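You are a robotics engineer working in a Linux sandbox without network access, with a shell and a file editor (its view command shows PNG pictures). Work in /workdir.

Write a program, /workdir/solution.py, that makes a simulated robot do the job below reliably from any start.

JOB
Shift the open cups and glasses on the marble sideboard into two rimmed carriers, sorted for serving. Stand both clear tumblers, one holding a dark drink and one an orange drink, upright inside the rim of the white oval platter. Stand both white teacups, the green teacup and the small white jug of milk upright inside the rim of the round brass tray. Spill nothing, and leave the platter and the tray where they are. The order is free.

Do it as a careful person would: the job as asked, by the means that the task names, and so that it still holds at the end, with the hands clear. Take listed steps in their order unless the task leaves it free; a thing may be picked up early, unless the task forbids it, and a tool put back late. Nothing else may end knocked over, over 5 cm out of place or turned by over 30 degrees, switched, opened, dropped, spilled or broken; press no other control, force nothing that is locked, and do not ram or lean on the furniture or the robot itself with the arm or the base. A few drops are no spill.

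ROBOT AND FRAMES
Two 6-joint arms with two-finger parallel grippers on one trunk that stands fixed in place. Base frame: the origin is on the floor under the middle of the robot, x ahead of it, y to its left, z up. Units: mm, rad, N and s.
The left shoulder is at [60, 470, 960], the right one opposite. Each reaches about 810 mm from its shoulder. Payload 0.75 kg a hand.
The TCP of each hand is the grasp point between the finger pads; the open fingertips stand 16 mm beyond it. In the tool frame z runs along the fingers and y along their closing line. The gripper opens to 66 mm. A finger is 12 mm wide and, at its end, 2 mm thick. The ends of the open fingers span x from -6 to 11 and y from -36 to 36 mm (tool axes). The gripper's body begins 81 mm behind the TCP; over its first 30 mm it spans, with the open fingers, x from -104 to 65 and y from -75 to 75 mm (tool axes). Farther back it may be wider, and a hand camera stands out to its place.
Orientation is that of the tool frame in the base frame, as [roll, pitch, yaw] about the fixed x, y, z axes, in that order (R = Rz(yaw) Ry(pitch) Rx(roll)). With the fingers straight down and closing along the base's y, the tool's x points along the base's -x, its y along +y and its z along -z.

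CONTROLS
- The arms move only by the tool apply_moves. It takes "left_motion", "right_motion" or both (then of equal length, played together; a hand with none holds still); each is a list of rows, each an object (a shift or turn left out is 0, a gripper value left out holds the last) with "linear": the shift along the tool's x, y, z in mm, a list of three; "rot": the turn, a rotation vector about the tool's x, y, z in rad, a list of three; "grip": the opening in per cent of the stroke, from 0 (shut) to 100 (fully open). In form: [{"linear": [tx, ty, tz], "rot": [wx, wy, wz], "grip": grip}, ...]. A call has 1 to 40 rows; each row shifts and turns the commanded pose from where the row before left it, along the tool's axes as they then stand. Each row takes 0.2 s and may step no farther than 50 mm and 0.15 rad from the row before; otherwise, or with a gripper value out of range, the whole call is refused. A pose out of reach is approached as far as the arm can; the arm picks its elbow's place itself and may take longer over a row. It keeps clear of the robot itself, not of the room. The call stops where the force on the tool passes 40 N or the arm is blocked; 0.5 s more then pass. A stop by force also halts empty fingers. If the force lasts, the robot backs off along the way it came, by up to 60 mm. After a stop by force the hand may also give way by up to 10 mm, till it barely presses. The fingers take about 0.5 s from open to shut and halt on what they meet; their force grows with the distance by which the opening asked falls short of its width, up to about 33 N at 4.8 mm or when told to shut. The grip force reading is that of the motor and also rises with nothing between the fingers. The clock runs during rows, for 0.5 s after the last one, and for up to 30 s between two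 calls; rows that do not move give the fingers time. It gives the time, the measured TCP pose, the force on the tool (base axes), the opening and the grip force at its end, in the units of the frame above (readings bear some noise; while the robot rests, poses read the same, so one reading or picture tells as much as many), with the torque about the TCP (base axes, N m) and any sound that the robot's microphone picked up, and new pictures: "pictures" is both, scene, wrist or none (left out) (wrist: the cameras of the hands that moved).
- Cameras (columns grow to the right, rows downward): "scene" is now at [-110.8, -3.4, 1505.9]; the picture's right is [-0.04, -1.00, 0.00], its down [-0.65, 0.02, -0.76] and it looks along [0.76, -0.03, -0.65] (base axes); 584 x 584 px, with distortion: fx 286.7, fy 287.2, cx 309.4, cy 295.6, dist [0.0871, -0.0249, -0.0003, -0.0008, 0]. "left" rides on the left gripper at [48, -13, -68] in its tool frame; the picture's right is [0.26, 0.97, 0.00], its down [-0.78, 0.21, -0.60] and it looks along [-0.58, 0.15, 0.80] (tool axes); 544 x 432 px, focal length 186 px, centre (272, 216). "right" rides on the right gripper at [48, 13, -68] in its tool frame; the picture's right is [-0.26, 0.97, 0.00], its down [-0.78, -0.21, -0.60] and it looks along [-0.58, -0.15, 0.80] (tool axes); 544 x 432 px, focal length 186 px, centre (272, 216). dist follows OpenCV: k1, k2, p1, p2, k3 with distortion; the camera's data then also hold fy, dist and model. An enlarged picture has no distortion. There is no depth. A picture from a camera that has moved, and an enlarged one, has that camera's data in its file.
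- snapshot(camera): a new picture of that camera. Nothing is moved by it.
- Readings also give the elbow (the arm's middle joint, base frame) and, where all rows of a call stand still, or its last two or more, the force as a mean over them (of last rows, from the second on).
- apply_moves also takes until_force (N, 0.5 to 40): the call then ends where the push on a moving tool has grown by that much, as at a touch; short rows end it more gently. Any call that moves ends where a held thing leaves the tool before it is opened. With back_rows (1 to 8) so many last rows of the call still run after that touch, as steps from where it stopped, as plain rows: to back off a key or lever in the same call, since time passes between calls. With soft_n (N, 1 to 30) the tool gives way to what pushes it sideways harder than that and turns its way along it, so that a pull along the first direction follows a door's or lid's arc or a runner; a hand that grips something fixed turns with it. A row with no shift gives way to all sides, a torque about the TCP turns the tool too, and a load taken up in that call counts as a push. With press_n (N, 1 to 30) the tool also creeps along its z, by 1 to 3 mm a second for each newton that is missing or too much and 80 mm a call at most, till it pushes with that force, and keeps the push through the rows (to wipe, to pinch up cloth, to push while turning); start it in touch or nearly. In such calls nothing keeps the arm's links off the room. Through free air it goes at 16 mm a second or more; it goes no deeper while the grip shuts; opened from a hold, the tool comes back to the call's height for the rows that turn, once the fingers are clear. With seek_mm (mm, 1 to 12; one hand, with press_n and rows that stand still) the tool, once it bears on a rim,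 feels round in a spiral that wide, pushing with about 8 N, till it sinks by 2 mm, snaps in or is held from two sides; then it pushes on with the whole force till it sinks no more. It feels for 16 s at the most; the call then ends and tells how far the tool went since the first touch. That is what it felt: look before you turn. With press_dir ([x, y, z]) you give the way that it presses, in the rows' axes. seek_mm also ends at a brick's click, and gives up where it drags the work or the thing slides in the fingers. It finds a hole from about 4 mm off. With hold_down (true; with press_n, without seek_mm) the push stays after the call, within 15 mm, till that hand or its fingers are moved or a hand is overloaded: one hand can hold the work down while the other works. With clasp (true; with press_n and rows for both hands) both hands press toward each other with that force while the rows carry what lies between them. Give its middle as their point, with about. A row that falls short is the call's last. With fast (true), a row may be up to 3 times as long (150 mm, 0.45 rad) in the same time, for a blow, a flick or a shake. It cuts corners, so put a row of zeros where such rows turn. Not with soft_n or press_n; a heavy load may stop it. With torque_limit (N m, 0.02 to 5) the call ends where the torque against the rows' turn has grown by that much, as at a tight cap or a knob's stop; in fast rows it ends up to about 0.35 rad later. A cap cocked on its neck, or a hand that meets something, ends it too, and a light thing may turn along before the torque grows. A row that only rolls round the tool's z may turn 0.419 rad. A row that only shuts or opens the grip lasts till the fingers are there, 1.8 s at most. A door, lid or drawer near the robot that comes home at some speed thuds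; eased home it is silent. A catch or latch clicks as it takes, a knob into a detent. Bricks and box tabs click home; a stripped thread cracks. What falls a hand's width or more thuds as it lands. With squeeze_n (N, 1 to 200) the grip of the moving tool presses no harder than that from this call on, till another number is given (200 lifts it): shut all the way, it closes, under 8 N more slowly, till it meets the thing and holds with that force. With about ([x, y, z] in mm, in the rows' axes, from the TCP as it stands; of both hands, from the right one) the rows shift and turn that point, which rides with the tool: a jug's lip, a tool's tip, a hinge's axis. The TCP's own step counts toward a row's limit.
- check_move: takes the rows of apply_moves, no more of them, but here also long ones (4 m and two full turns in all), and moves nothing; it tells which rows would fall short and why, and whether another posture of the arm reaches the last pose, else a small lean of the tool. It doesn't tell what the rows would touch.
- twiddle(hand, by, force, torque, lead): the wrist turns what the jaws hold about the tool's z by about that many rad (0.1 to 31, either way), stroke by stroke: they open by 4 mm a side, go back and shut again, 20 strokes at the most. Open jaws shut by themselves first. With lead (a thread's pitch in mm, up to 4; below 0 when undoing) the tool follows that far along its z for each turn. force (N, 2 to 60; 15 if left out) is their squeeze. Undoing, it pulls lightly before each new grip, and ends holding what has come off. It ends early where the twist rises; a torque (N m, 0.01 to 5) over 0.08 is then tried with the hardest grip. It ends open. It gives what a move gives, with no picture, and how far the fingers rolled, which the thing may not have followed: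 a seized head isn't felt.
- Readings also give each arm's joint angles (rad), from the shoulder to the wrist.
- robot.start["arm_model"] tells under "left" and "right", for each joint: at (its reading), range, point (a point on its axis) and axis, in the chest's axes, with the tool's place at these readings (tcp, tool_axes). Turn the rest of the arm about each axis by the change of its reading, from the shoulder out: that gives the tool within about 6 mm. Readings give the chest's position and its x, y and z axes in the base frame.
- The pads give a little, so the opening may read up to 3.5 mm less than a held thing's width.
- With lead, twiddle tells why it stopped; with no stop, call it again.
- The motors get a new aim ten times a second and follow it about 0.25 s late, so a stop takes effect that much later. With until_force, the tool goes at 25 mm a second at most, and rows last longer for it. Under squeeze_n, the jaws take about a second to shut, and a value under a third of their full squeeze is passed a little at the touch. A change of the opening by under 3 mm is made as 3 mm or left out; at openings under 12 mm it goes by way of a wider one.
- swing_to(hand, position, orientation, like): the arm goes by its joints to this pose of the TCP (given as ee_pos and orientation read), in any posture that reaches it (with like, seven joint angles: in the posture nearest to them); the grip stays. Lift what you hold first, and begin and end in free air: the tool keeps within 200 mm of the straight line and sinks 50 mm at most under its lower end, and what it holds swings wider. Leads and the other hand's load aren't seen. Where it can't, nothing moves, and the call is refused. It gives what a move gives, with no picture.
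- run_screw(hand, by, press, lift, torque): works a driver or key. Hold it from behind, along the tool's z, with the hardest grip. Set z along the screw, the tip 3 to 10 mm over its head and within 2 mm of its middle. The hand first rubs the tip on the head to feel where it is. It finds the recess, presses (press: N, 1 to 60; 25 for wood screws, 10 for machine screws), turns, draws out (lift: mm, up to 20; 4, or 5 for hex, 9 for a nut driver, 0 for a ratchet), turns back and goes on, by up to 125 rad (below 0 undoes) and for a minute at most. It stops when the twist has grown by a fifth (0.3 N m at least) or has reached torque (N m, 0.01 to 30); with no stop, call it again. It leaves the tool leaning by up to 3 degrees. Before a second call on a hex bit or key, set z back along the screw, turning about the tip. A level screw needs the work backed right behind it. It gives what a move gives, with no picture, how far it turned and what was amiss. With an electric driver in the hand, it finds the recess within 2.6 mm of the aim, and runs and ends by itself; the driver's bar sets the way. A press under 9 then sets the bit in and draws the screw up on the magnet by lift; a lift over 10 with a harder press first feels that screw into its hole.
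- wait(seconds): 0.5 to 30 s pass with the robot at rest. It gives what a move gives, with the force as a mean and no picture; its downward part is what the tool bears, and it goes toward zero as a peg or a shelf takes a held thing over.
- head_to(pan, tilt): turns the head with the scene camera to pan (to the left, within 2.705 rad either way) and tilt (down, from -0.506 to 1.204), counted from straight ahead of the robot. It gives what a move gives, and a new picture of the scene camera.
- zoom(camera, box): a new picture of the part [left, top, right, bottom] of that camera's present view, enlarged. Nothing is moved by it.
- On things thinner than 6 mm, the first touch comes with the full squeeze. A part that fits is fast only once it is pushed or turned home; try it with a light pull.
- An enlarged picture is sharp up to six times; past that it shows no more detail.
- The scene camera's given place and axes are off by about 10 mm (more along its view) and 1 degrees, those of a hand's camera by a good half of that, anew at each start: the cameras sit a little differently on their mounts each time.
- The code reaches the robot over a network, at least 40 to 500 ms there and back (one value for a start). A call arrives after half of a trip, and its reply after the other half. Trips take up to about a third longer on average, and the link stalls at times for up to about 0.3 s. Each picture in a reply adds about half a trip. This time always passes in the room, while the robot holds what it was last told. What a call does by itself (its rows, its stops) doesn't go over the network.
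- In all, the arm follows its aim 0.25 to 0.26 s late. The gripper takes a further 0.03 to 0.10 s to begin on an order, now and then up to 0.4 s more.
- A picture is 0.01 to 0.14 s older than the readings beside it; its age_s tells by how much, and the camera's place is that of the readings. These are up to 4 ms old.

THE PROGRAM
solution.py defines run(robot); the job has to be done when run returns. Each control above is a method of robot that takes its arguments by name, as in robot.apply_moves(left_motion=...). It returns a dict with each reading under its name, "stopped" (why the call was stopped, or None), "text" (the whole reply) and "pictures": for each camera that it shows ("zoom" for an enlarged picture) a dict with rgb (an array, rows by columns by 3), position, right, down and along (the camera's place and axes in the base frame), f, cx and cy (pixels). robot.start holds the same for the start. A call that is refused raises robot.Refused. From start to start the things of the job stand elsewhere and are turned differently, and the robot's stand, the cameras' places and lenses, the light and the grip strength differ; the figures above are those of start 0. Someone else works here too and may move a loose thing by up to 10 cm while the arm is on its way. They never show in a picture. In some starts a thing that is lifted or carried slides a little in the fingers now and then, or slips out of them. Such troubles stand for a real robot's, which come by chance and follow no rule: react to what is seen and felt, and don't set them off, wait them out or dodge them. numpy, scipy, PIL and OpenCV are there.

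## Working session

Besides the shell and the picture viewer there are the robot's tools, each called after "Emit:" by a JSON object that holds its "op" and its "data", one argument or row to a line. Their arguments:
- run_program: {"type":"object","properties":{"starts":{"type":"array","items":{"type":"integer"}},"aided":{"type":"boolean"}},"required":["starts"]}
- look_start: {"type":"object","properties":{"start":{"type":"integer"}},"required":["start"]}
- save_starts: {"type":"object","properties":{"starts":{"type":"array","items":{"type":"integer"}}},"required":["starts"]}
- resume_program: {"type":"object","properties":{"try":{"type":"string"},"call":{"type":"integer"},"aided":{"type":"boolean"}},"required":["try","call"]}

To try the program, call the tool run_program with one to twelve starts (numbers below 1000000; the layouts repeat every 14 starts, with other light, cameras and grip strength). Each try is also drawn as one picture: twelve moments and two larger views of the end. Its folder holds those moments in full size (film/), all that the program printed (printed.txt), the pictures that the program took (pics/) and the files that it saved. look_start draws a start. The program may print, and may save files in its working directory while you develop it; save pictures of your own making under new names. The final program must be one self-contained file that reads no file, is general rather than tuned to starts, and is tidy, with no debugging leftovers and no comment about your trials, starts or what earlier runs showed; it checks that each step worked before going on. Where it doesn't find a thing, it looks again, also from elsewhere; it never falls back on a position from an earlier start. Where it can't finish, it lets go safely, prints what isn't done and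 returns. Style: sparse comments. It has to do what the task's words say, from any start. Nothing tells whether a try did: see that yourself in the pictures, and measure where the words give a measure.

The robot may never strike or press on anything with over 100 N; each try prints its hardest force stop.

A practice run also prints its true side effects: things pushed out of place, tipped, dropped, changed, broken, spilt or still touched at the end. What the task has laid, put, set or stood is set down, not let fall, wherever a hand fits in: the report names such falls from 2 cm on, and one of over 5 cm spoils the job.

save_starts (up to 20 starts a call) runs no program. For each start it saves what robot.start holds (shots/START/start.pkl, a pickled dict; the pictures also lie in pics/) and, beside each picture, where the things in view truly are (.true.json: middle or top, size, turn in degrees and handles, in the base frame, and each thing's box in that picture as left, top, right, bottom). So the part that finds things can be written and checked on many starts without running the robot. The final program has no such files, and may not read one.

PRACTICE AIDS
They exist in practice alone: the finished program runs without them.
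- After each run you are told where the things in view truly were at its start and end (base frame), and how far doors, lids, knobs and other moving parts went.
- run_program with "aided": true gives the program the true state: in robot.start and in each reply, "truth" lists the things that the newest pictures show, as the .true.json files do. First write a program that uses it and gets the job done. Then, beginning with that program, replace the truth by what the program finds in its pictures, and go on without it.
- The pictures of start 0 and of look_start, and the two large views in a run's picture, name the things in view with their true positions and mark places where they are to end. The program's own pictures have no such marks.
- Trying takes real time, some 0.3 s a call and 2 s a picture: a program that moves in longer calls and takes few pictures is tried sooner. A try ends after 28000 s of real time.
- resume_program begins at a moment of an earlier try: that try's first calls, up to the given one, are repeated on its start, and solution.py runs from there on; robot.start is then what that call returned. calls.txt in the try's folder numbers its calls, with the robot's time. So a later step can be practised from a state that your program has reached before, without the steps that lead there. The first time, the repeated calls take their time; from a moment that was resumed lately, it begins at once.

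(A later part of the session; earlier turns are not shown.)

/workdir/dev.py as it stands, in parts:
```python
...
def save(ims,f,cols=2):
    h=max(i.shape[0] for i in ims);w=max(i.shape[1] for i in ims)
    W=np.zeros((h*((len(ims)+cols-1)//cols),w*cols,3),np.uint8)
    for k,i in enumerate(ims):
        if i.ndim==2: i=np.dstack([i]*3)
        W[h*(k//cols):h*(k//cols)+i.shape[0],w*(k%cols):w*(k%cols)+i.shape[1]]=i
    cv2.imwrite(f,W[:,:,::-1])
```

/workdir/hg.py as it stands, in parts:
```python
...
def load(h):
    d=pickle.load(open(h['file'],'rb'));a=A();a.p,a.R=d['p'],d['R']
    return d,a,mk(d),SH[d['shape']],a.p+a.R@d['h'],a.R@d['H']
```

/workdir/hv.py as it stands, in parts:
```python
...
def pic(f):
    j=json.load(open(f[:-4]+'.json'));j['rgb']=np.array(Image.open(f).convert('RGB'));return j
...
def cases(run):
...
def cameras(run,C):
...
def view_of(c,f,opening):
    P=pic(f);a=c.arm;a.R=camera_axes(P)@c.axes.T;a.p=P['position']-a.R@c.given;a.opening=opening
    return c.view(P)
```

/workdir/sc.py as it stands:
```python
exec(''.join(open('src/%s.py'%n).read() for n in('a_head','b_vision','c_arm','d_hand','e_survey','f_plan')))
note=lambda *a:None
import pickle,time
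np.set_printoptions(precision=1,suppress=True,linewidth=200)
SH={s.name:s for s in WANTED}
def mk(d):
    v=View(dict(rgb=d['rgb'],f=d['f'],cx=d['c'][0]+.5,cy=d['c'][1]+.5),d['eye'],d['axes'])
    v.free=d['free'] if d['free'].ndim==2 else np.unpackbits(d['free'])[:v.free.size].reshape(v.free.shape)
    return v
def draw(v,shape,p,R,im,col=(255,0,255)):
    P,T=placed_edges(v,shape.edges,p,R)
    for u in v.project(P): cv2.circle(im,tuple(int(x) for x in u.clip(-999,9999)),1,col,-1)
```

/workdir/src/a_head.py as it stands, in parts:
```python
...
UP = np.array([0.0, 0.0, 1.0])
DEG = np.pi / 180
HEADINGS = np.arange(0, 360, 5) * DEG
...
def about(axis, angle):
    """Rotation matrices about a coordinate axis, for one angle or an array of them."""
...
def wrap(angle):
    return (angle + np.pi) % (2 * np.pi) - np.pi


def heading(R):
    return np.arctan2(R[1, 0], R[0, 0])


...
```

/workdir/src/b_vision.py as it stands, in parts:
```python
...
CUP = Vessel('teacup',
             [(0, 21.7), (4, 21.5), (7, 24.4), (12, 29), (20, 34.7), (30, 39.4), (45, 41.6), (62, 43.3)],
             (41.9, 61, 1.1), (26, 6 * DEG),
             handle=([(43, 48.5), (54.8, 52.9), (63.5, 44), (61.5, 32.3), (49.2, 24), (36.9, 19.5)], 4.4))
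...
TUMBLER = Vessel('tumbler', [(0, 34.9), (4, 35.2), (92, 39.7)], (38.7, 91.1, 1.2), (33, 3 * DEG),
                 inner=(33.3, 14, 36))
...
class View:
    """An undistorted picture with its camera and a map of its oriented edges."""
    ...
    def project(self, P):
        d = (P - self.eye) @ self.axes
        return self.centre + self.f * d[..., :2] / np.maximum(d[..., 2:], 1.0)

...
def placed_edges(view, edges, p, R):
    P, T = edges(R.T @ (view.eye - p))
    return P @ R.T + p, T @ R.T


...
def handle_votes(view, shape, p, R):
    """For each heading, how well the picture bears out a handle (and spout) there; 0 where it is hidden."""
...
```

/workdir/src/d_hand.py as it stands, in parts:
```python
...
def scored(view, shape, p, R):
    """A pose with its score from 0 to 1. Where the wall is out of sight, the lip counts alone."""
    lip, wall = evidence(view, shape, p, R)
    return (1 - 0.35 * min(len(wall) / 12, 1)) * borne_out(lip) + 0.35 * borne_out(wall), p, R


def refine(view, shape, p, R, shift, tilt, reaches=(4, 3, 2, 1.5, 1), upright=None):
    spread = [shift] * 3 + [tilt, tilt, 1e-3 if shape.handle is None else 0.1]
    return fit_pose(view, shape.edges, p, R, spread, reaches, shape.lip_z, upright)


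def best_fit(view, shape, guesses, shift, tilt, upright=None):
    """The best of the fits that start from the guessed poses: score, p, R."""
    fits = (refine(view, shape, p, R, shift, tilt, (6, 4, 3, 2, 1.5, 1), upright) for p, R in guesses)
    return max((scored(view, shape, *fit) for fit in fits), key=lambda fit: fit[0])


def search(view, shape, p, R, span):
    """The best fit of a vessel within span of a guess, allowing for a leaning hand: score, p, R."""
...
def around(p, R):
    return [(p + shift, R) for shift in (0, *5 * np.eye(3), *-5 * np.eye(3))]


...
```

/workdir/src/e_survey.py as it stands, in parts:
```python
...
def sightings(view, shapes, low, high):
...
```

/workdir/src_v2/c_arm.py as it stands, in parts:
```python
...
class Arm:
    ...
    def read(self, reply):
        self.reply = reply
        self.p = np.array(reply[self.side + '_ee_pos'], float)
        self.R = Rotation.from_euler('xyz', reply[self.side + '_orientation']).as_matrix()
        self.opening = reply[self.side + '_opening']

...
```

View /workdir/runs/017_start60/film.png

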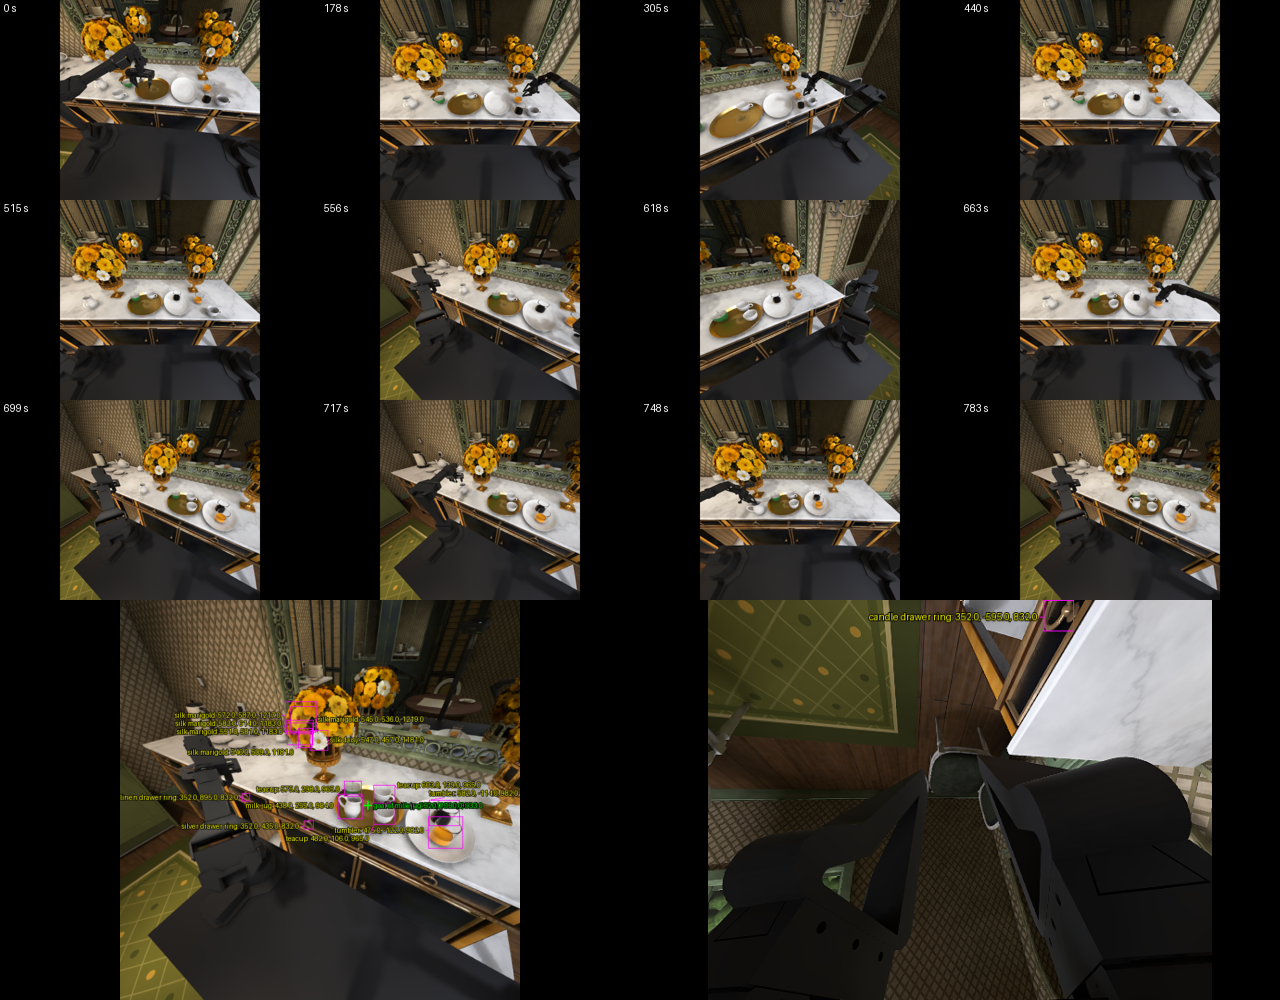

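```bash
cd /workdir; ls runs/017_start60 | head -50 | tr '\n' ' '; echo; ls runs/017_start60/pics | grep -v json | sed -n 1,120p | tr '\n' ' '; sed -n 1,130p runs/017_start60/calls.txt | cut -c1-110 | sed -n 70,130p
```

```text
calls.txt film film.png hang001.pkl hang002.pkl hang003.pkl hang004.pkl hang005.pkl hang006.pkl hang007.pkl hang008.pkl hang009.pkl hang010.pkl hang011.pkl hang012.pkl hang013.pkl hang014.pkl hang015.pkl hang016.pkl hang017.pkl hang018.pkl hang019.pkl hang020.pkl hang021.pkl hang022.pkl hang023.pkl hang024.pkl hang025.pkl log.txt pics printed.txt solution.py 
000_left.png 000_right.png 000_scene.png 007_scene.png 008_zoom.png 009_scene.png 010_zoom.png 011_scene.png 012_zoom.png 013_scene.png 014_zoom.png 015_zoom.png 016_scene.png 017_zoom.png 018_zoom.png 019_scene.png 020_zoom.png 021_zoom.png 022_scene.png 023_zoom.png 024_zoom.png 027_left.png 028_scene.png 029_zoom.png 030_zoom.png 031_scene.png 032_zoom.png 033_zoom.png 035_left.png 039_left.png 042_left.png 045_left.png 046_zoom.png 048_zoom.png 051_left.png 052_scene.png 053_zoom.png 055_scene.png 056_zoom.png 058_left.png 059_scene.png 060_zoom.png 062_left.png 075_zoom.png 076_zoom.png 077_scene.png 078_zoom.png 079_zoom.png 080_scene.png 081_zoom.png 082_zoom.png 083_scene.png 084_zoom.png 085_zoom.png 088_right.png 091_scene.png 092_zoom.png 093_zoom.png 094_scene.png 095_zoom.png 096_zoom.png 097_scene.png 098_zoom.png 099_zoom.png 100_scene.png 101_zoom.png 102_zoom.png 105_right.png 106_scene.png 107_zoom.png 108_scene.png 109_zoom.png 111_scene.png 112_zoom.png 113_zoom.png 114_scene.png 115_zoom.png 116_zoom.png 117_scene.png 118_zoom.png 119_zoom.png 120_scene.png 121_zoom.png 122_zoom.png 125_right.png 127_scene.png 128_zoom.png 129_zoom.png 130_scene.png 131_zoom.png 132_zoom.png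 133_scene.png 134_zoom.png 135_zoom.png 136_scene.png 137_zoom.png 138_zoom.png 142_right.png 143_scene.png 144_zoom.png 145_scene.png 146_zoom.png 149_scene.png 150_zoom.png 151_zoom.png 152_scene.png 153_zoom.png 154_zoom.png 155_scene.png 156_zoom.png 157_zoom.png 158_scene.png 159_zoom.png 160_zoom.png 163_right.png 164_scene.png 165_zoom.png 166_scene.png 167_zoom.png 169_scene.png 70 112.7 s zoom
71 115.5 s head_to
72 115.7 s zoom
73 117.3 s zoom
74 120.1 s head_to
75 120.2 s zoom
76 121.5 s zoom
77 135.7 s apply_moves
78 135.7 s snapshot
79 144.7 s apply_moves
80 146.1 s head_to
81 146.2 s zoom
82 146.5 s zoom
83 148.0 s head_to
84 148.2 s zoom
85 149.5 s zoom
86 152.4 s head_to
87 152.5 s zoom
88 154.0 s zoom
89 156.9 s head_to
90 157.1 s zoom
91 158.5 s zoom
92 174.2 s apply_moves
93 174.3 s snapshot
94 178.5 s head_to
95 178.7 s zoom
96 180.2 s head_to
97 180.4 s zoom
98 187.4 s apply_moves
99 188.8 s head_to
100 188.9 s zoom
101 189.2 s zoom
102 190.8 s head_to
103 190.9 s zoom
104 192.4 s zoom
105 195.1 s head_to
106 195.3 s zoom
107 196.7 s zoom
108 199.4 s head_to
109 199.6 s zoom
110 201.2 s zoom
111 216.0 s apply_moves
112 216.1 s snapshot
113 223.8 s apply_moves
114 225.2 s head_to
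115 225.4 s zoom
116 225.7 s zoom
117 227.3 s head_to
118 227.4 s zoom
119 228.8 s zoom
120 231.7 s head_to
121 231.8 s zoom
122 233.3 s zoom
123 236.1 s head_to
124 236.2 s zoom
125 237.5 s zoom
126 255.5 s apply_moves
127 256.3 s apply_moves
128 256.4 s snapshot
129 259.8 s head_to
130 259.9 s zoom
```

```bash
cd /workdir; python3 - <<'EOF'
from PIL import Image
import glob
d='runs/017_start60/pics/'
fs=['109_zoom','146_zoom','167_zoom','102_zoom']
ims=[Image.open(d+f+'.png').convert('RGB').resize((500,500)) for f in fs]
W=Image.new('RGB',(1000,1000))
for k,i in enumerate(ims): W.paste(i,(k%2*500,k//2*500))
W.save('/tmp/m.png')
EOF
grep -B3 -A1 TROUBLE runs/017_start62/log.txt | grep -v '^follow' | cut -c1-300; for s in 56 57 58 59; do echo == $s; grep -E 'SURVEY|PLAN|hover|TROUBLE' runs/017_start$s/log.txt | sed "s/\.0,/,/g; s/\.0\]/]/g; s/('brass.*tall urn[^)]*), //" | grep -B3 -A2 TROUBLE | cut -c1-330; done
```

```text
steer 0.74 seen 0.52 expected [ 399.  -369.9  945.3] err [ 1.5 -3.4  0. ] lean [ 0.1 -0.2  1. ] 
check tumbler [ 0.7  1.2 -0.1] 0.25 0.21
TROUBLE the tumbler is not seen where it was
--
hang 0.67 foot [ 0.3  0.2 -0.3] rot [ 0.5 -0.6 -0. ] open 5.50 depth 29.50 twist 0.46 
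steer 0.87 seen 0.36 expected [ 507.2 -403.4  942.9] err [ 1.6 -1.1  0. ] lean [ 0.4 -1.2 -0. ] 
check tumbler [0.2 0.6 0.6] 0.25 0.36
TROUBLE the tumbler is not seen where it was
== 56
SURVEY [('teacup', [388, 319, 930], 85, 0.88), ('tumbler', [577, -489, 930], 0, 0.83), ('tumbler', [582, -219, 936], 0, 0.8), ('teacup', [530, 318, 930], 90, 0.79), ('teacup', [409, -566, 930], 80, 0.65), ('milk jug', [442, 559, 930], -100, 0.56)]
PLAN left teacup [387.6 318.7 930. ] -> [610.9  90.4 948. ] cost 16.52 tilt 40.37 phi 108.91 top 39.00
hover 0.76 off [-2.  17.5 -2.5] vs expected [-2.  17.5 -2.5] lean [ 2.3  0.3 -3.1]
TROUBLE the handle of the teacup points elsewhere
SURVEY [('teacup', [388, 319, 930], -10, 0.88), ('tumbler', [577, -489, 930], 0, 0.81), ('tumbler', [582, -219, 936], 0, 0.8), ('teacup', [530, 318, 930], 90, 0.78), ('teacup', [408, -566, 930], 80, 0.66), ('milk jug', [442, 558, 930], -105, 0.54)]
PLAN left teacup [387.7 318.8 930. ] -> [610.5  90.4 948. ] cost 15.99 tilt 40.37 phi 131.09 top 39.00
hover 0.69 off [5.8 8.5 7.3] vs expected [5.8 8.5 7.3] lean [ 1.1 -2.2  1.1]
TROUBLE the handle of the teacup points elsewhere
SURVEY [('teacup', [388, 319, 930], 85, 0.9), ('tumbler', [577, -489, 930], 0, 0.83), ('teacup', [530, 318, 930], 90, 0.81), ('tumbler', [582, -219, 936], 0, 0.81), ('teacup', [409, -566, 930], 80, 0.64), ('milk jug', [442, 558, 930], -105, 0.55)]
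PLAN left teacup [388.  318.9 930. ] -> [610.8  90.4 948. ] cost 17.16 tilt 40.37 phi 158.91 top 39.00
== 57
SURVEY [('tumbler', [337, -432, 930], 0, 0.87), ('teacup', [337, 406, 930], 40, 0.84), ('tumbler', [479, -378, 930], 0, 0.81), ('teacup', [478, 372, 930], 90, 0.79), ('teacup', [454, -522, 930], 55, 0.67), ('milk jug', [392, 579, 930], 130, 0.59)]
PLAN left teacup [336.7 405.9 930. ] -> [558.6 112.4 948. ] cost 14.08 tilt 33.48 phi 131.29 top 39.00
hover 0.73 off [-2.8 15.  -4. ] vs expected [-2.8 15.  -4. ] lean [ 3.2 -0.8  2.7]
TROUBLE the handle of the teacup points elsewhere
SURVEY [('tumbler', [337, -432, 930], 0, 0.83), ('teacup', [337, 406, 930], -105, 0.83), ('tumbler', [478, -377, 930], 0, 0.82), ('teacup', [477, 371, 930], 90, 0.76), ('teacup', [455, -523, 930], 55, 0.67), ('milk jug', [392, 579, 930], 130, 0.6)]
PLAN left teacup [336.7 406.  930. ] -> [558.1 112.3 948. ] cost 13.54 tilt 33.48 phi -171.29 top 39.00
hover 0.85 off [ 1.3 18.  -3.8] vs expected [ 1.3 18.  -3.8] lean [ 4.  -0.3  1.8]
TROUBLE the handle of the teacup points elsewhere
SURVEY [('tumbler', [337, -432, 930], 0, 0.84), ('teacup', [337, 406, 930], -5, 0.83), ('tumbler', [477, -377, 930], 0, 0.8), ('teacup', [478, 371, 930], 90, 0.78), ('teacup', [455, -523, 930], 55, 0.67), ('milk jug', [392, 579, 930], 130, 0.59)]
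PLAN left teacup [336.6 405.9 930. ] -> [558.4 112.4 948. ] cost 13.84 tilt 33.48 phi 138.71 top 39.00
hover 0.73 off [ 8.1 16.9  7.5] vs expected [ 8.1 16.9  7.5] lean [ 3.3 -1.2 -0. ]
TROUBLE the handle of the teacup points elsewhere
SURVEY [('tumbler', [337, -432, 930], 0, 0.85), ('tumbler', [477, -377, 930], 0, 0.84), ('teacup', [336, 406, 930], -105, 0.82), ('teacup', [478, 372, 930], 90, 0.8), ('teacup', [454, -522, 930], 55, 0.68), ('milk jug', [392, 579, 930], 130, 0.57)]
PLAN right tumbler [ 336.5 -431.7  930. ] -> [ 532.8 -167.6  951. ] cost 14.19 tilt 26.16 phi -96.77 top 39.00
== 58
SURVEY [('teacup', [392, 458, 930], -135, 0.82), ('tumbler', [446, -351, 930], 0, 0.76), ('teacup', [518, 424, 930], 90, 0.76), ('teacup', [539, -487, 930], 180, 0.69), ('tumbler', [560, -390, 930], 0, 0.62), ('milk jug', [400, 647, 930], -15, 0.58)]
PLAN left teacup [392.4 457.9 930. ] -> [592.  147.4 948. ] cost 14.32 tilt 33.48 phi -101.29 top 39.00
hover 0.72 off [15.1  5.8 -0.5] vs expected [15.1  5.8 -0.5] lean [-3.7 -0.8  4.1]
TROUBLE the handle of the teacup points elsewhere
SURVEY [('teacup', [392, 458, 930], -135, 0.8), ('tumbler', [558, -389, 930], 0, 0.78), ('tumbler', [446, -351, 930], 0, 0.78), ('teacup', [518, 424, 930], 90, 0.73), ('teacup', [539, -487, 930], 180, 0.69), ('milk jug', [400, 647, 930], -15, 0.62)]
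PLAN left teacup [392.5 458.  930. ] -> [591.1 147.2 948. ] cost 14.62 tilt 33.48 phi -131.29 top 39.00
hover 0.80 off [18.1  2.4  3.9] vs expected [18.1  2.4  3.9] lean [-4.3 -0.8 -0.7]
TROUBLE the handle of the teacup points elsewhere
SURVEY [('teacup', [392, 458, 930], -135, 0.8), ('teacup', [517, 423, 930], 90, 0.78), ('tumbler', [446, -351, 930], 0, 0.77), ('tumbler', [559, -389, 930], 0, 0.76), ('teacup', [539, -487, 930], 180, 0.7), ('milk jug', [400, 648, 930], -15, 0.61)]
PLAN left teacup [392.4 458.  930. ] -> [591.  147.2 948. ] cost 14.59 tilt 33.48 phi -71.29 top 39.00
hover 0.70 off [11.9  9.4 -2.2] vs expected [11.9  9.4 -2.2] lean [-2.2 -0.8  2.7]
TROUBLE the handle of the teacup points elsewhere
SURVEY [('teacup', [392, 458, 930], 40, 0.8), ('teacup', [517, 423, 930], 90, 0.77), ('tumbler', [446, -351, 930], 0, 0.77), ('teacup', [540, -488, 930], 180, 0.69), ('tumbler', [560, -390, 930], 0, 0.63), ('milk jug', [400, 648, 930], -15, 0.6)]
PLAN left teacup [392.1 457.8 930. ] -> [591.1 147.1 948. ] cost 14.89 tilt 33.48 phi 151.29 top 39.00
--
SURVEY [('tumbler', [558, -389, 930], 0, 0.86), ('tumbler', [568, -109, 936], 0, 0.82), ('teacup', [517, 423, 930], 90, 0.74), ('teacup', [593, 148, 933], -115, 0.71), ('teacup', [539, -487, 930], 180, 0.69), ('milk jug', [400, 648, 930], -15, 0.61)]
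PLAN left teacup [516.6 422.9 930. ] -> [549.  274.7 948. ] cost 19.52 tilt 47.29 phi 90.95 top 39.00
hover 0.74 off [12.9 11.7 -3. ] vs expected [ 0.5  4.4 -5.6] lean [-1.  -1.1 -0. ]
TROUBLE the teacup has slid in the fingers
SURVEY [('tumbler', [558, -389, 930], 0, 0.85), ('tumbler', [568, -109, 936], 0, 0.8), ('teacup', [553, 274, 933], 90, 0.77), ('teacup', [539, -487, 930], 180, 0.72), ('teacup', [592, 148, 933], -115, 0.7), ('milk jug', [401, 648, 930], -15, 0.66)]
PLAN right teacup [ 538.9 -486.8  930. ] -> [462.9 105.4 948. ] cost 35.99 tilt 54.23 phi 120.86 top 51.00
== 59
SURVEY [('teacup', [387, 398, 930], 35, 0.88), ('tumbler', [573, -162, 936], 0, 0.83), ('tumbler', [579, -451, 930], 0, 0.81), ('teacup', [396, -558, 930], -140, 0.76), ('teacup', [524, 370, 930], 90, 0.75), ('milk jug', [483, 632, 930], 45, 0.65)]
PLAN left teacup [387.1 397.8 930. ] -> [601.1 109.  948. ] cost 15.37 tilt 40.37 phi 148.91 top 39.00
hover 0.79 off [11.8 14.9  6.4] vs expected [11.8 14.9  6.4] lean [-1.5 -0.7 -2.8]
TROUBLE the handle of the teacup points elsewhere
SURVEY [('teacup', [388, 398, 930], 60, 0.85), ('tumbler', [572, -162, 936], 0, 0.84), ('tumbler', [580, -451, 930], 0, 0.83), ('teacup', [524, 369, 930], 90, 0.81), ('teacup', [396, -558, 930], -140, 0.74), ('milk jug', [483, 633, 930], 45, 0.68)]
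PLAN left teacup [387.5 397.8 930. ] -> [601.4 109.1 948. ] cost 15.52 tilt 40.37 phi 158.91 top 39.00
hover 0.79 off [ 8.8 12.3  6.3] vs expected [ 8.8 12.3  6.3] lean [-2.6 -0.8 -1.7]
TROUBLE the handle of the teacup points elsewhere
SURVEY [('teacup', [387, 398, 930], 35, 0.88), ('tumbler', [572, -162, 936], 0, 0.83), ('tumbler', [580, -451, 930], 0, 0.81), ('teacup', [396, -558, 930], -140, 0.77), ('teacup', [524, 370, 930], 90, 0.75), ('milk jug', [482, 632, 930], 45, 0.66)]
PLAN left teacup [387.5 398.  930. ] -> [601.  108.9 948. ] cost 16.39 tilt 40.37 phi 121.09 top 39.00
```

View /tmp/m.png

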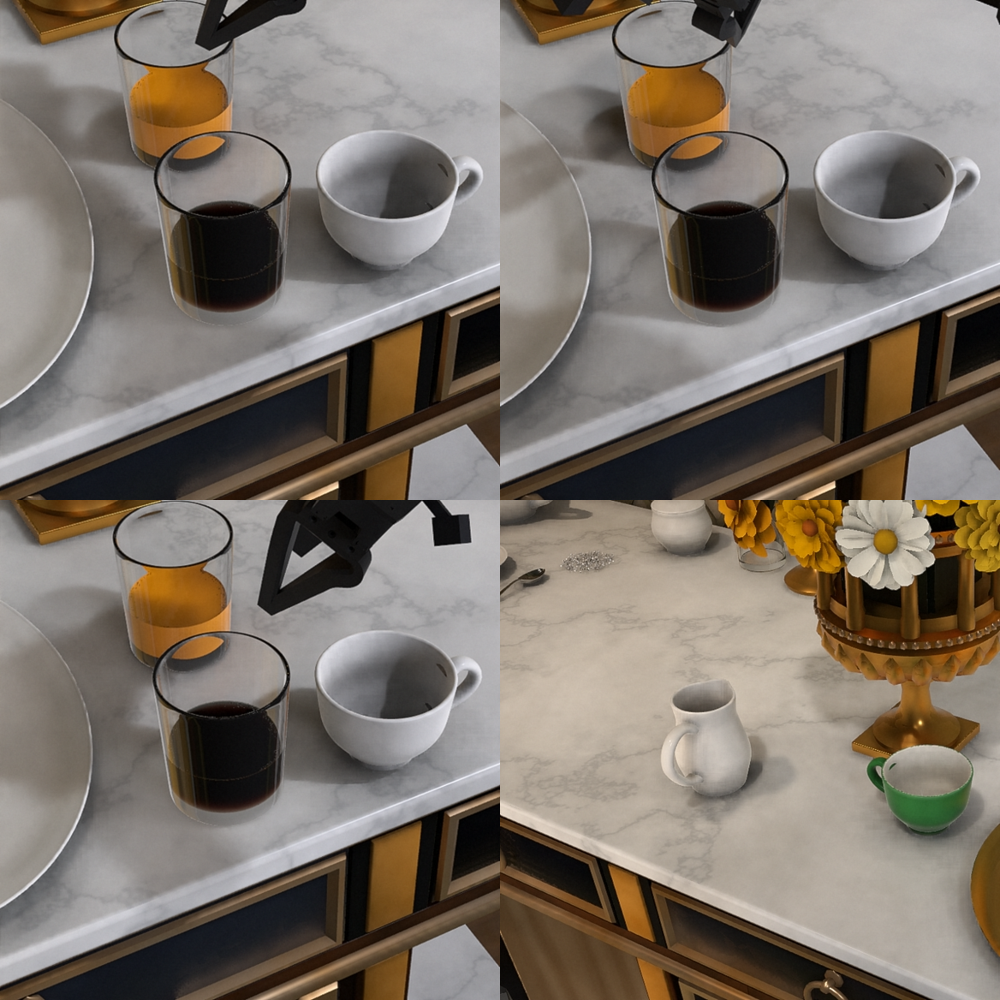

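```bash
cd /workdir; cat runs/017_start60/pics/109_zoom.json; echo; cat hv.py | head -60; ls runs/017_start58/pics | grep left.png | head -12 | tr '\n' ' '; ls runs/017_start56/pics | grep left.png | head -12| tr '\n' ' '; ls runs/017_start57/pics | grep left.png | head -12| tr '\n' ' '; ls runs/017_start59/pics | grep left.png | head -12| tr '\n' ' '
```

```text
{"position": [-123.2, -45.7, 1504.4], "right": [-0.4788, -0.8779, 0.0], "down": [-0.5799, 0.3163, -0.7508], "along": [0.6591, -0.3595, -0.6606], "f": 1500.5, "cx": 354.7, "cy": 229.1, "age_s": 0.025}
exec(open('sc.py').read())
import re,glob,json,os
from PIL import Image
class A: pass
def pic(f):
    j=json.load(open(f[:-4]+'.json'));j['rgb']=np.array(Image.open(f).convert('RGB'));return j
def vec(s): return np.array([float(x) for x in s.split()])
def cases(run):
    L=[re.sub(r'np.float64|array','',l) for l in open(f'runs/{run}/log.txt')]
    fs=sorted((f for f in glob.glob(f'runs/{run}/pics/*_*.png') if re.search('_(left|right)',f) and '/000_' not in f),key=lambda f:int(os.path.basename(f).split('_')[0]))
    aided=any('TRUE' in l for l in L)
    k=0;last=None;out=[];cur=None
    for l in L:
        w=l.split()[0]
        if w=='SURVEY': sv=eval(l[7:])
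        elif w=='PLAN':
            m=re.match(r'PLAN (\w+) ([a-z ]+) \[(.*?)\].*tilt (\S+)',l);p=vec(m.group(3))
            yaw=min(sv,key=lambda t:np.linalg.norm(np.array(t[1])-p))[2]
            cur=dict(run=run,side=m.group(1),shape=m.group(2),p=p,yaw=yaw*DEG,tilt=float(m.group(4)),sights=[])
        elif w=='hover':
            v=[vec(x) for x in re.findall(r'\[(.*?)\]',l)]
            cur.update(file=fs[k],score=float(l.split()[1]),off=v[0],exp=cur['p']+v[0]-v[1],lean=v[2]);out.append(cur);k+=1
        elif w=='sight':
            v=[vec(x) for x in re.findall(r'\[(.*?)\]',l)]
            cur['sights'].append(dict(file=fs[k],ev=v[0]/10,d=v[1],rot=v[2]));k+=1
        elif w=='hang': k+=1+aided
        elif w in('steer','down','fetch'): k+=aided
        elif w=='scout':
            k+=l.split()[1:3]!=last;last=l.split()[1:3]
    assert k==len(fs),(run,k,len(fs))
    return out
def cameras(run,C):
    cams={}
    for side in('left','right'):
        P=pic(f'runs/{run}/pics/000_{side}.png');s=1 if side=='left' else -1
        axes=camera_axes(dict(right=[.26*s,.97,0],down=[-.78,.21*s,-.6],along=[-.58,.15*s,.8]))
        st=pickle.load(open('shots/0/start.pkl','rb'))
        a=A();a.robot=A();a.robot.start=st;a.side=side;a.p=np.array(st[side+'_ee_pos']);a.R=Rotation.from_euler('xyz',st[side+'_orientation']).as_matrix()
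        c=cams[side]=HandCamera(a);c.backdrop=P['rgb'].mean(2)
        for h in [h for h in C if h['side']==side][:2]: c.calibrate(pic(h['file']))
    return cams
def view_of(c,f,opening):
    P=pic(f);a=c.arm;a.R=camera_axes(P)@c.axes.T;a.p=P['position']-a.R@c.given;a.opening=opening
    return c.view(P)
000_left.png 028_left.png 045_left.png 062_left.png 079_left.png 088_left.png 090_left.png 094_left.png 097_left.png 102_left.png 107_left.png 109_left.png 000_left.png 082_left.png 099_left.png 116_left.png 123_left.png 126_left.png 129_left.png 132_left.png 137_left.png 143_left.png 146_left.png 230_left.png 000_left.png 027_left.png 044_left.png 061_left.png 139_left.png 148_left.png 151_left.png 155_left.png 158_left.png 162_left.png 167_left.png 169_left.png 000_left.png 075_left.png 092_left.png 108_left.png 116_left.png 118_left.png 121_left.png 123_left.png 128_left.png 135_left.png 139_left.png 226_left.png 
```

```bash
cd /workdir; cat sc.py; cat > /tmp/t.py <<'EOF'
exec(open('hv.py').read())
# check replay
P=pic('runs/017_start60/pics/109_zoom.png')
view=View(P)
for t in sightings(view,[TUMBLER],(300,-400),(500,-200)):
    print(t.p,t.score)
t=max(sightings(view,[TUMBLER],(300,-400),(500,-200)),key=lambda t:t.score)
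for d in [(0,0,0),(0,0,-3),(0,0,3),(2,0,0),(-2,0,0),(0,0,5),(0,0,-5)]:
    p,R=refine(view,TUMBLER,t.p+d,np.eye(3),5,DEG)
    print(d,p-t.p,scored(view,TUMBLER,p,R)[0],best_fit(view,TUMBLER,around(t.p+d,np.eye(3)),5,DEG)[0])
ims=[]
for run,n in(('017_start56',3),('017_start57',3),('017_start58',4),('017_start59',3)):
    C=cases(run);cams=cameras(run,C)
    for h in [h for h in C if h['side']=='left'][:n]:
        view=view_of(cams['left'],h['file'],66)
        score,p,R=search(view,CUP,h['exp'],about(2,h['yaw']),42)
        v=handle_votes(view,CUP,p,R)
        print(run,h['file'][-12:],round(score,2),'plan yaw',round(h['yaw']/DEG),'best',wrap(HEADINGS[v.argmax()])/DEG,v.max(),np.round(v[::2]).astype(int))
        im=view.rgb.copy()
        im[view.free==0]//=2
        Q=R@about(2,HEADINGS[v.argmax()]-heading(R))
        c=view.project(p+40*UP).astype(int)
        big=cv2.resize(im,None,fx=2,fy=2,interpolation=cv2.INTER_CUBIC)
        for u in view.project(placed_edges(view,CUP.edges,p,Q)[0]): cv2.circle(big,tuple((2*u+.5).astype(int)),1,(255,0,0),-1)
        big=np.pad(big,((200,200),(200,200),(0,0)))
        ims.append(big[2*c[1]+200-180:2*c[1]+200+180,2*c[0]+200-180:2*c[0]+200+180])
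while len(ims)%4: ims.append(0*ims[0])
Image.fromarray(np.vstack([np.hstack(ims[k:k+4]) for k in range(0,len(ims),4)])).save('/tmp/m.png')
EOF
python3 - < /tmp/t.py
```

```text
exec(''.join(open('src/%s.py'%n).read() for n in('a_head','b_vision','c_arm','d_hand','e_survey','f_plan')))
note=lambda *a:None
import pickle,time
np.set_printoptions(precision=1,suppress=True,linewidth=200)
SH={s.name:s for s in WANTED}
def mk(d):
    v=View(dict(rgb=d['rgb'],f=d['f'],cx=d['c'][0]+.5,cy=d['c'][1]+.5),d['eye'],d['axes'])
    v.free=d['free'] if d['free'].ndim==2 else np.unpackbits(d['free'])[:v.free.size].reshape(v.free.shape)
    return v
def draw(v,shape,p,R,im,col=(255,0,255)):
    P,T=placed_edges(v,shape.edges,p,R)
    for u in v.project(P): cv2.circle(im,tuple(int(x) for x in u.clip(-999,9999)),1,col,-1)
[ 352.8 -360.2  931. ] 0.21779225885108014
[ 399.6 -277.5  929.3] 0.7934422501479289
[ 337.8 -241.9  933.5] 0.10077602400518836
[ 325.8 -344.   932. ] 0.09078513154931893
[ 472.6 -274.7  932.9] 0.1185555329647763
[ 470.5 -291.9  931.6] 0.12535491599471418
(0, 0, 0) [ 0.5 -0.2 -0.5] 0.8085477852609622 0.8251850645437109
(0, 0, -3) [ 0.9 -0.4 -0.9] 0.8090552276665279 0.8266192399048848
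(0, 0, 3) [ 0.3 -0.3 -0.5] 0.7994093611833952 0.8268049893812995
(2, 0, 0) [ 0.8 -0.3 -0.8] 0.8068683006998276 0.8239862802645117
(-2, 0, 0) [ 0.4 -0.1 -0.4] 0.8090641382179451 0.8276363121238535
(0, 0, 5) [-0.   0.1  2.8] 0.5818974767270619 0.8247406493283049
(0, 0, -5) [ 3.8 -1.7 -4.8] 0.7198077112186745 0.8237311712479833Traceback (most recent call last):
  File "<stdin>", line 13, in <module>
  File "<string>", line 25, in cases
IndexError: list index out of range
```

View /tmp/m.png

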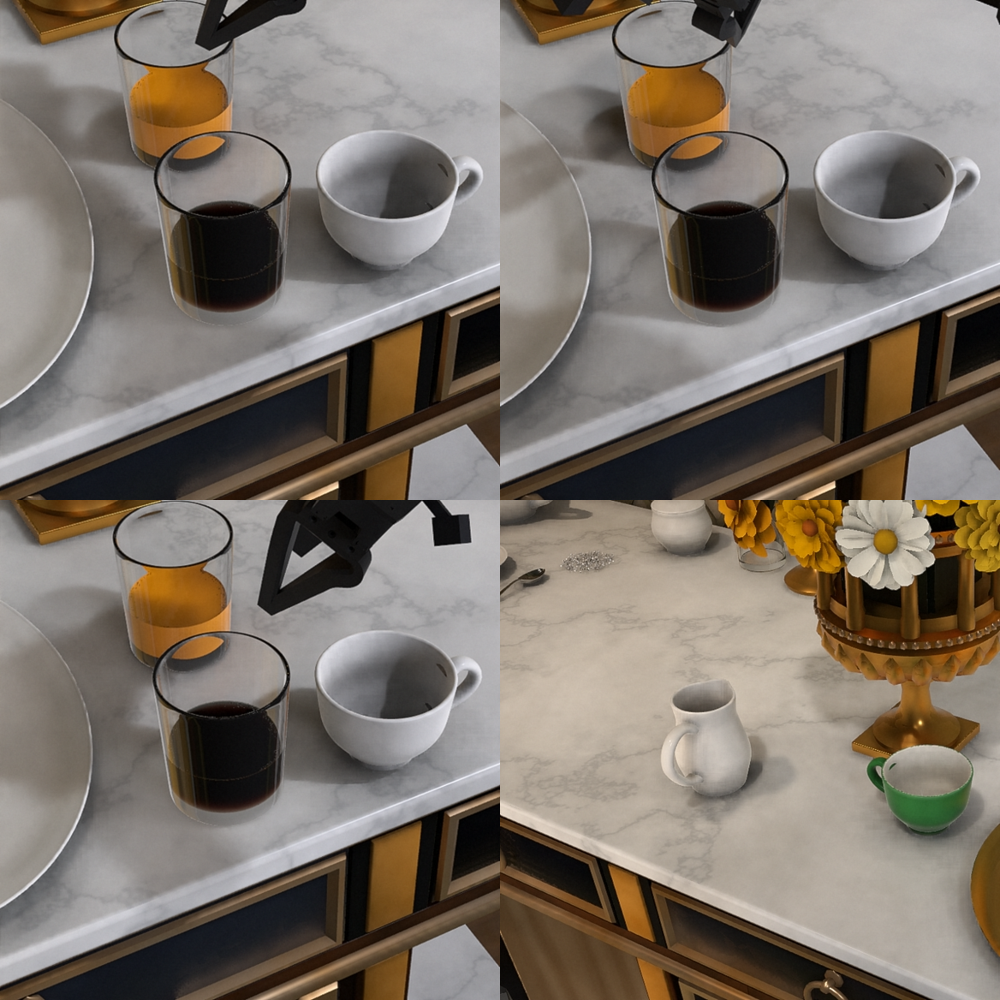

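```bash
cd /workdir; sed -i "s/cur\['sights'\].append(dict(file=fs\[k\],ev=v\[0\]\/10,d=v\[1\],rot=v\[2\]))/cur['sights'].append(dict(file=fs[k],d=v[-2],rot=v[-1]))/" hv.py; python3 - < /tmp/t.py | tail -n +14
```

```text
017_start56 082_left.png 0.76 plan yaw 85 best 90.0 2.265511612229301 [ -1  -1  -3  -3  -5  -8  -9  -8  -4   2  -3  -4  -6  -6  -8  -7  -9  -8 -10  -8  -8  -9  -8  -8  -5  -2   0   0  -1   0   0   0   0   0  -1  -1]
017_start56 099_left.png 0.72 plan yaw -10 best 85.0 7.011669519291812 [  0   0   0   0  -1  -1  -1  -2  -3  -5  -5  -8 -10 -11  -8  -8 -10 -10 -11 -11 -11 -10  -9  -8  -8 -11 -11 -10  -8  -5  -5  -3  -1  -1   0   0]
017_start56 116_left.png 0.8 plan yaw 85 best 29.99999999999999 0.49662418917523543 [  0   0   0   0  -1  -1  -2  -3  -2  -4  -6 -10 -10  -6  -8 -10 -10 -12 -11 -12 -11 -10 -11 -10  -8 -10  -8  -8  -7  -5  -3  -1  -1  -1  -1   0]
017_start57 027_left.png 0.72 plan yaw 40 best -69.99999999999991 0.6782961282105819 [-4 -3 -7 -7 -7 -1  0  0  0  0  0  0 -1 -1 -4 -8 -5 -8 -6 -8 -6 -6  0 -1 -2 -1 -1  0 -1  1  0 -1  0 -1 -1 -2]
017_start57 044_left.png 0.84 plan yaw -105 best -114.99999999999997 0.3794232517037195 [ -1  -1  -1  -3  -4  -6  -8  -8  -9  -8  -8 -10  -9 -11  -5  -1   0   0   0   0   0   0   0   0  -1  -3  -2  -3  -1  -1   0  -1  -1   0  -1   0]
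017_start57 061_left.png 0.73 plan yaw -5 best -114.99999999999997 1.5729934093590745 [  0   0   0   0  -1  -1   0  -2  -2  -3  -6  -7  -9 -10  -7  -9 -10 -10 -11 -12 -10  -8  -5  -3   0   1  -3  -3  -2  -6  -7  -3  -2  -1   0  -1]
017_start58 028_left.png 0.72 plan yaw -135 best 9.99999999999999 0.2760552849777094 [ -1   0   0   0  -1  -1  -1  -1  -2  -4  -7  -8 -10 -10 -10 -10  -7  -9 -10 -11 -11 -10  -3   0  -7  -9  -8 -11  -9  -9  -8  -3  -3  -2  -1   0]
017_start58 045_left.png 0.8 plan yaw -135 best -130.0 6.743872639722006 [  0   0   0  -1  -1  -1  -1  -5  -7  -9 -10 -11 -10 -11 -11 -10 -12 -11 -12 -11 -10  -9  -3   7  -9 -10  -9  -8  -7  -4  -2  -1  -1  -1   0   0]
017_start58 062_left.png 0.7 plan yaw -135 best 49.99999999999999 0.0 [ -2  -1  -1  -1   0   0   0  -1   0  -1  -1  -3  -4  -6  -8 -10 -11  -8 -10  -6  -8 -10  -7  -6  -3  -8  -9  -9  -7  -8 -10  -7  -8  -5  -3  -1]
017_start58 079_left.png 0.86 plan yaw 40 best -130.0 4.985717722454541 [ -1  -1  -2  -1  -6  -5  -9  -9  -7 -11 -10 -11  -9 -10 -11 -12 -11 -10  -8  -7  -9  -7  -6   5  -8  -4  -2  -1   0  -1   0   0   0   0   0  -1]
017_start59 075_left.png 0.79 plan yaw 35 best 59.99999999999998 1.0483411780249616 [ -1  -2  -2  -1  -1   0   1  -8  -3  -6  -8  -9  -9 -11 -11 -10  -8  -6  -7  -7  -9  -9  -7  -7  -5  -1  -1  -1   0  -1   0   0   0   0   0   0]
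017_start59 092_left.png 0.79 plan yaw 60 best 15.000000000000009 1.1573402104290356 [  0   0   0   0  -1  -2  -3  -4 -10 -10  -9  -9 -10 -10 -11 -10 -11 -10 -10  -9  -9  -9 -11 -11  -9  -9  -7  -7  -2  -1  -1   1   0   0   0   0]
017_start59 108_left.png 0.74 plan yaw 35 best 29.99999999999999 0.37371197256690575 [ -2  -1  -1   0   0   0   0  -1  -1   0   0  -3  -4  -7  -7  -8  -7  -9 -10  -7 -10 -10 -10 -11  -9  -9  -7  -6  -8  -7  -8  -7  -6  -5  -3  -1]
```

View /tmp/m.png

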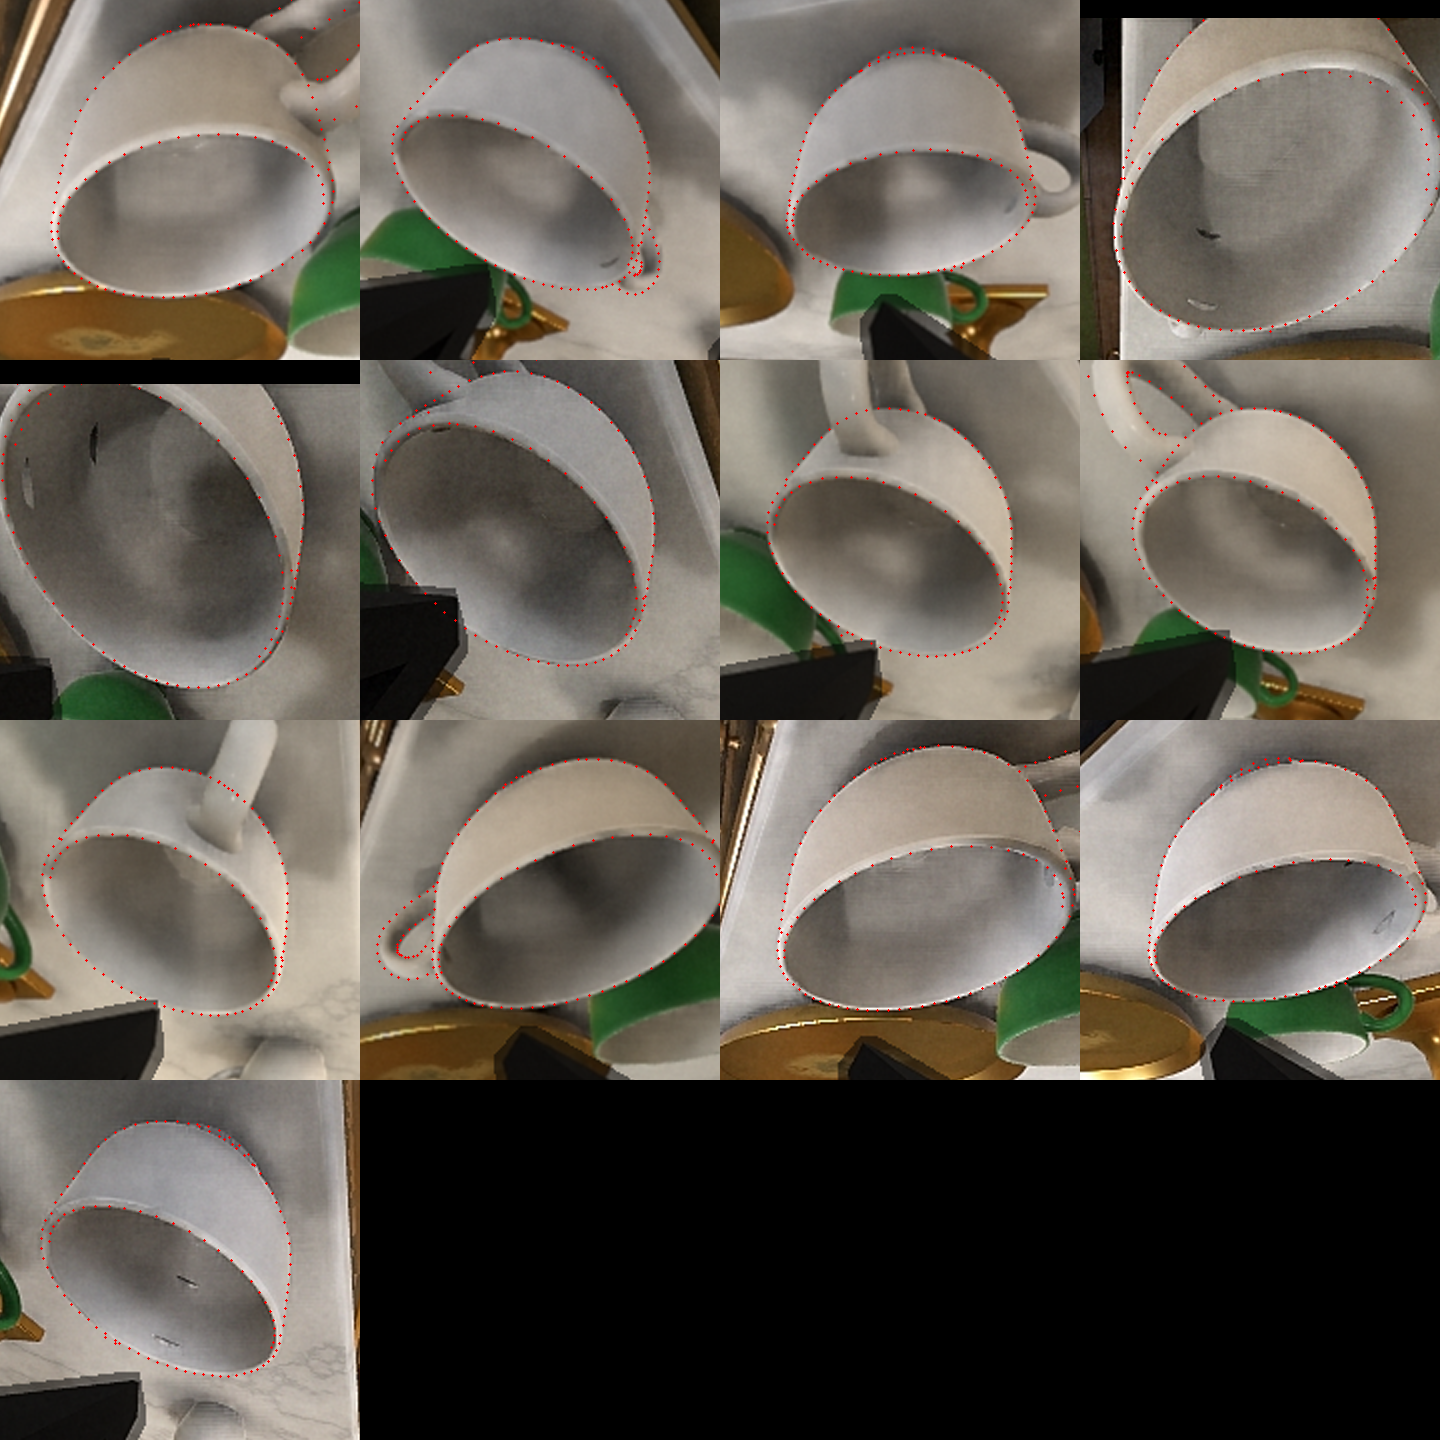

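Emit:
{"op": "save_starts", "data": {
  "starts": [52,53,54,55,56,57,58,59,60,61,62,63]
}}

```text
shots/52: start.pkl, pics/000_scene.true.json, pics/000_right.true.json, pics/000_left.true.json
shots/53: start.pkl, pics/000_scene.true.json, pics/000_right.true.json, pics/000_left.true.json
shots/54: start.pkl, pics/000_scene.true.json, pics/000_right.true.json, pics/000_left.true.json
shots/55: start.pkl, pics/000_scene.true.json, pics/000_right.true.json, pics/000_left.true.json
shots/56: start.pkl, pics/000_scene.true.json, pics/000_right.true.json, pics/000_left.true.json
shots/57: start.pkl, pics/000_scene.true.json, pics/000_right.true.json, pics/000_left.true.json
shots/58: start.pkl, pics/000_scene.true.json, pics/000_right.true.json, pics/000_left.true.json
shots/59: start.pkl, pics/000_scene.true.json, pics/000_right.true.json, pics/000_left.true.json
shots/60: start.pkl, pics/000_scene.true.json, pics/000_right.true.json, pics/000_left.true.json
shots/61: start.pkl, pics/000_scene.true.json, pics/000_right.true.json, pics/000_left.true.json
shots/62: start.pkl, pics/000_scene.true.json, pics/000_right.true.json, pics/000_left.true.json
shots/63: start.pkl, pics/000_scene.true.json, pics/000_right.true.json, pics/000_left.true.json
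```

```bash
cd /workdir; ls shots | tr '\n' ' '; ls runs | tr '\n' ' '; ls shots/52 shots/52/pics; python3 -c "
import json;d=json.load(open('shots/52/pics/000_scene.true.json'));print(type(d));print(str(d)[:900])"
```

```text
0 1 10 11 12 13 2 3 4 5 52 53 54 55 56 57 58 59 6 60 61 62 63 7 8 9 002_start0 003_start0 004_start0 005_start0 006_start0 006_start14 006_start28 007_start12 007_start7 008_start14 008_start15 008_start16 008_start17 008_start18 008_start19 008_start20 008_start22 008_start23 008_start24 008_start25 008_start27 009_start3 010_start3 011_start30 011_start32 011_start33 011_start34 011_start36 011_start40 011_start42 012_start0 012_start1 012_start3 012_start5 013_start2 013_start7 014_start32 014_start36 014_start40 014_start44 014_start45 014_start47 014_start49 014_start51 015_start0 015_start10 015_start4 015_start7 016_start0 016_start10 016_start12 016_start3 016_start4 016_start7 017_start52 017_start53 017_start54 017_start55 017_start56 017_start57 017_start58 017_start59 017_start60 017_start61 017_start62 017_start63 shots/52:
pics
start.pkl

shots/52/pics:
000_left.json
000_left.png
000_left.true.json
000_right.json
000_right.png
000_right.true.json
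000_scene.json
000_scene.png
000_scene.true.json
<class 'dict'>
{'time_s': 0.0, 'things': [{'name': 'tumbler', 'centre': [614.0, -449.0, 976.0], 'size': [80.0, 78.0, 92.0], 'yaw': 66.0, 'tilt': 0, 'foot_top_z': [930.0, 1022.0], 'box': [435, 197, 474, 236]}, {'name': 'platter', 'top': [535.0, -160.0, 936.0], 'size': [191.0, 132.0], 'yaw': 0.0}, {'name': 'tumbler', 'centre': [395.0, -346.0, 976.0], 'size': [80.0, 78.0, 92.0], 'yaw': 100.0, 'tilt': 0, 'foot_top_z': [930.0, 1022.0], 'box': [419, 243, 463, 286]}, {'name': 'teacup', 'centre': [463.0, -557.0, 961.0], 'size': [112.0, 86.0, 62.0], 'yaw': -86.0, 'tilt': 0, 'foot_top_z': [930.0, 992.0], 'handles': [[466.0, -609.0, 970.0]], 'box': [486, 235, 530, 266]}, {'name': 'brass tray', 'top': [520.0, 140.0, 933.0], 'size': [228.0, 228.0], 'yaw': -90.0}, {'name': 'teacup', 'centre': [410.0, 392.0, 961.0], 'size': [112.0, 86.0, 62.0], 'yaw': 90.0, 'tilt': 0, 'foot_top_z': [930.0, 992.0], 'handles': [[410.0,
```

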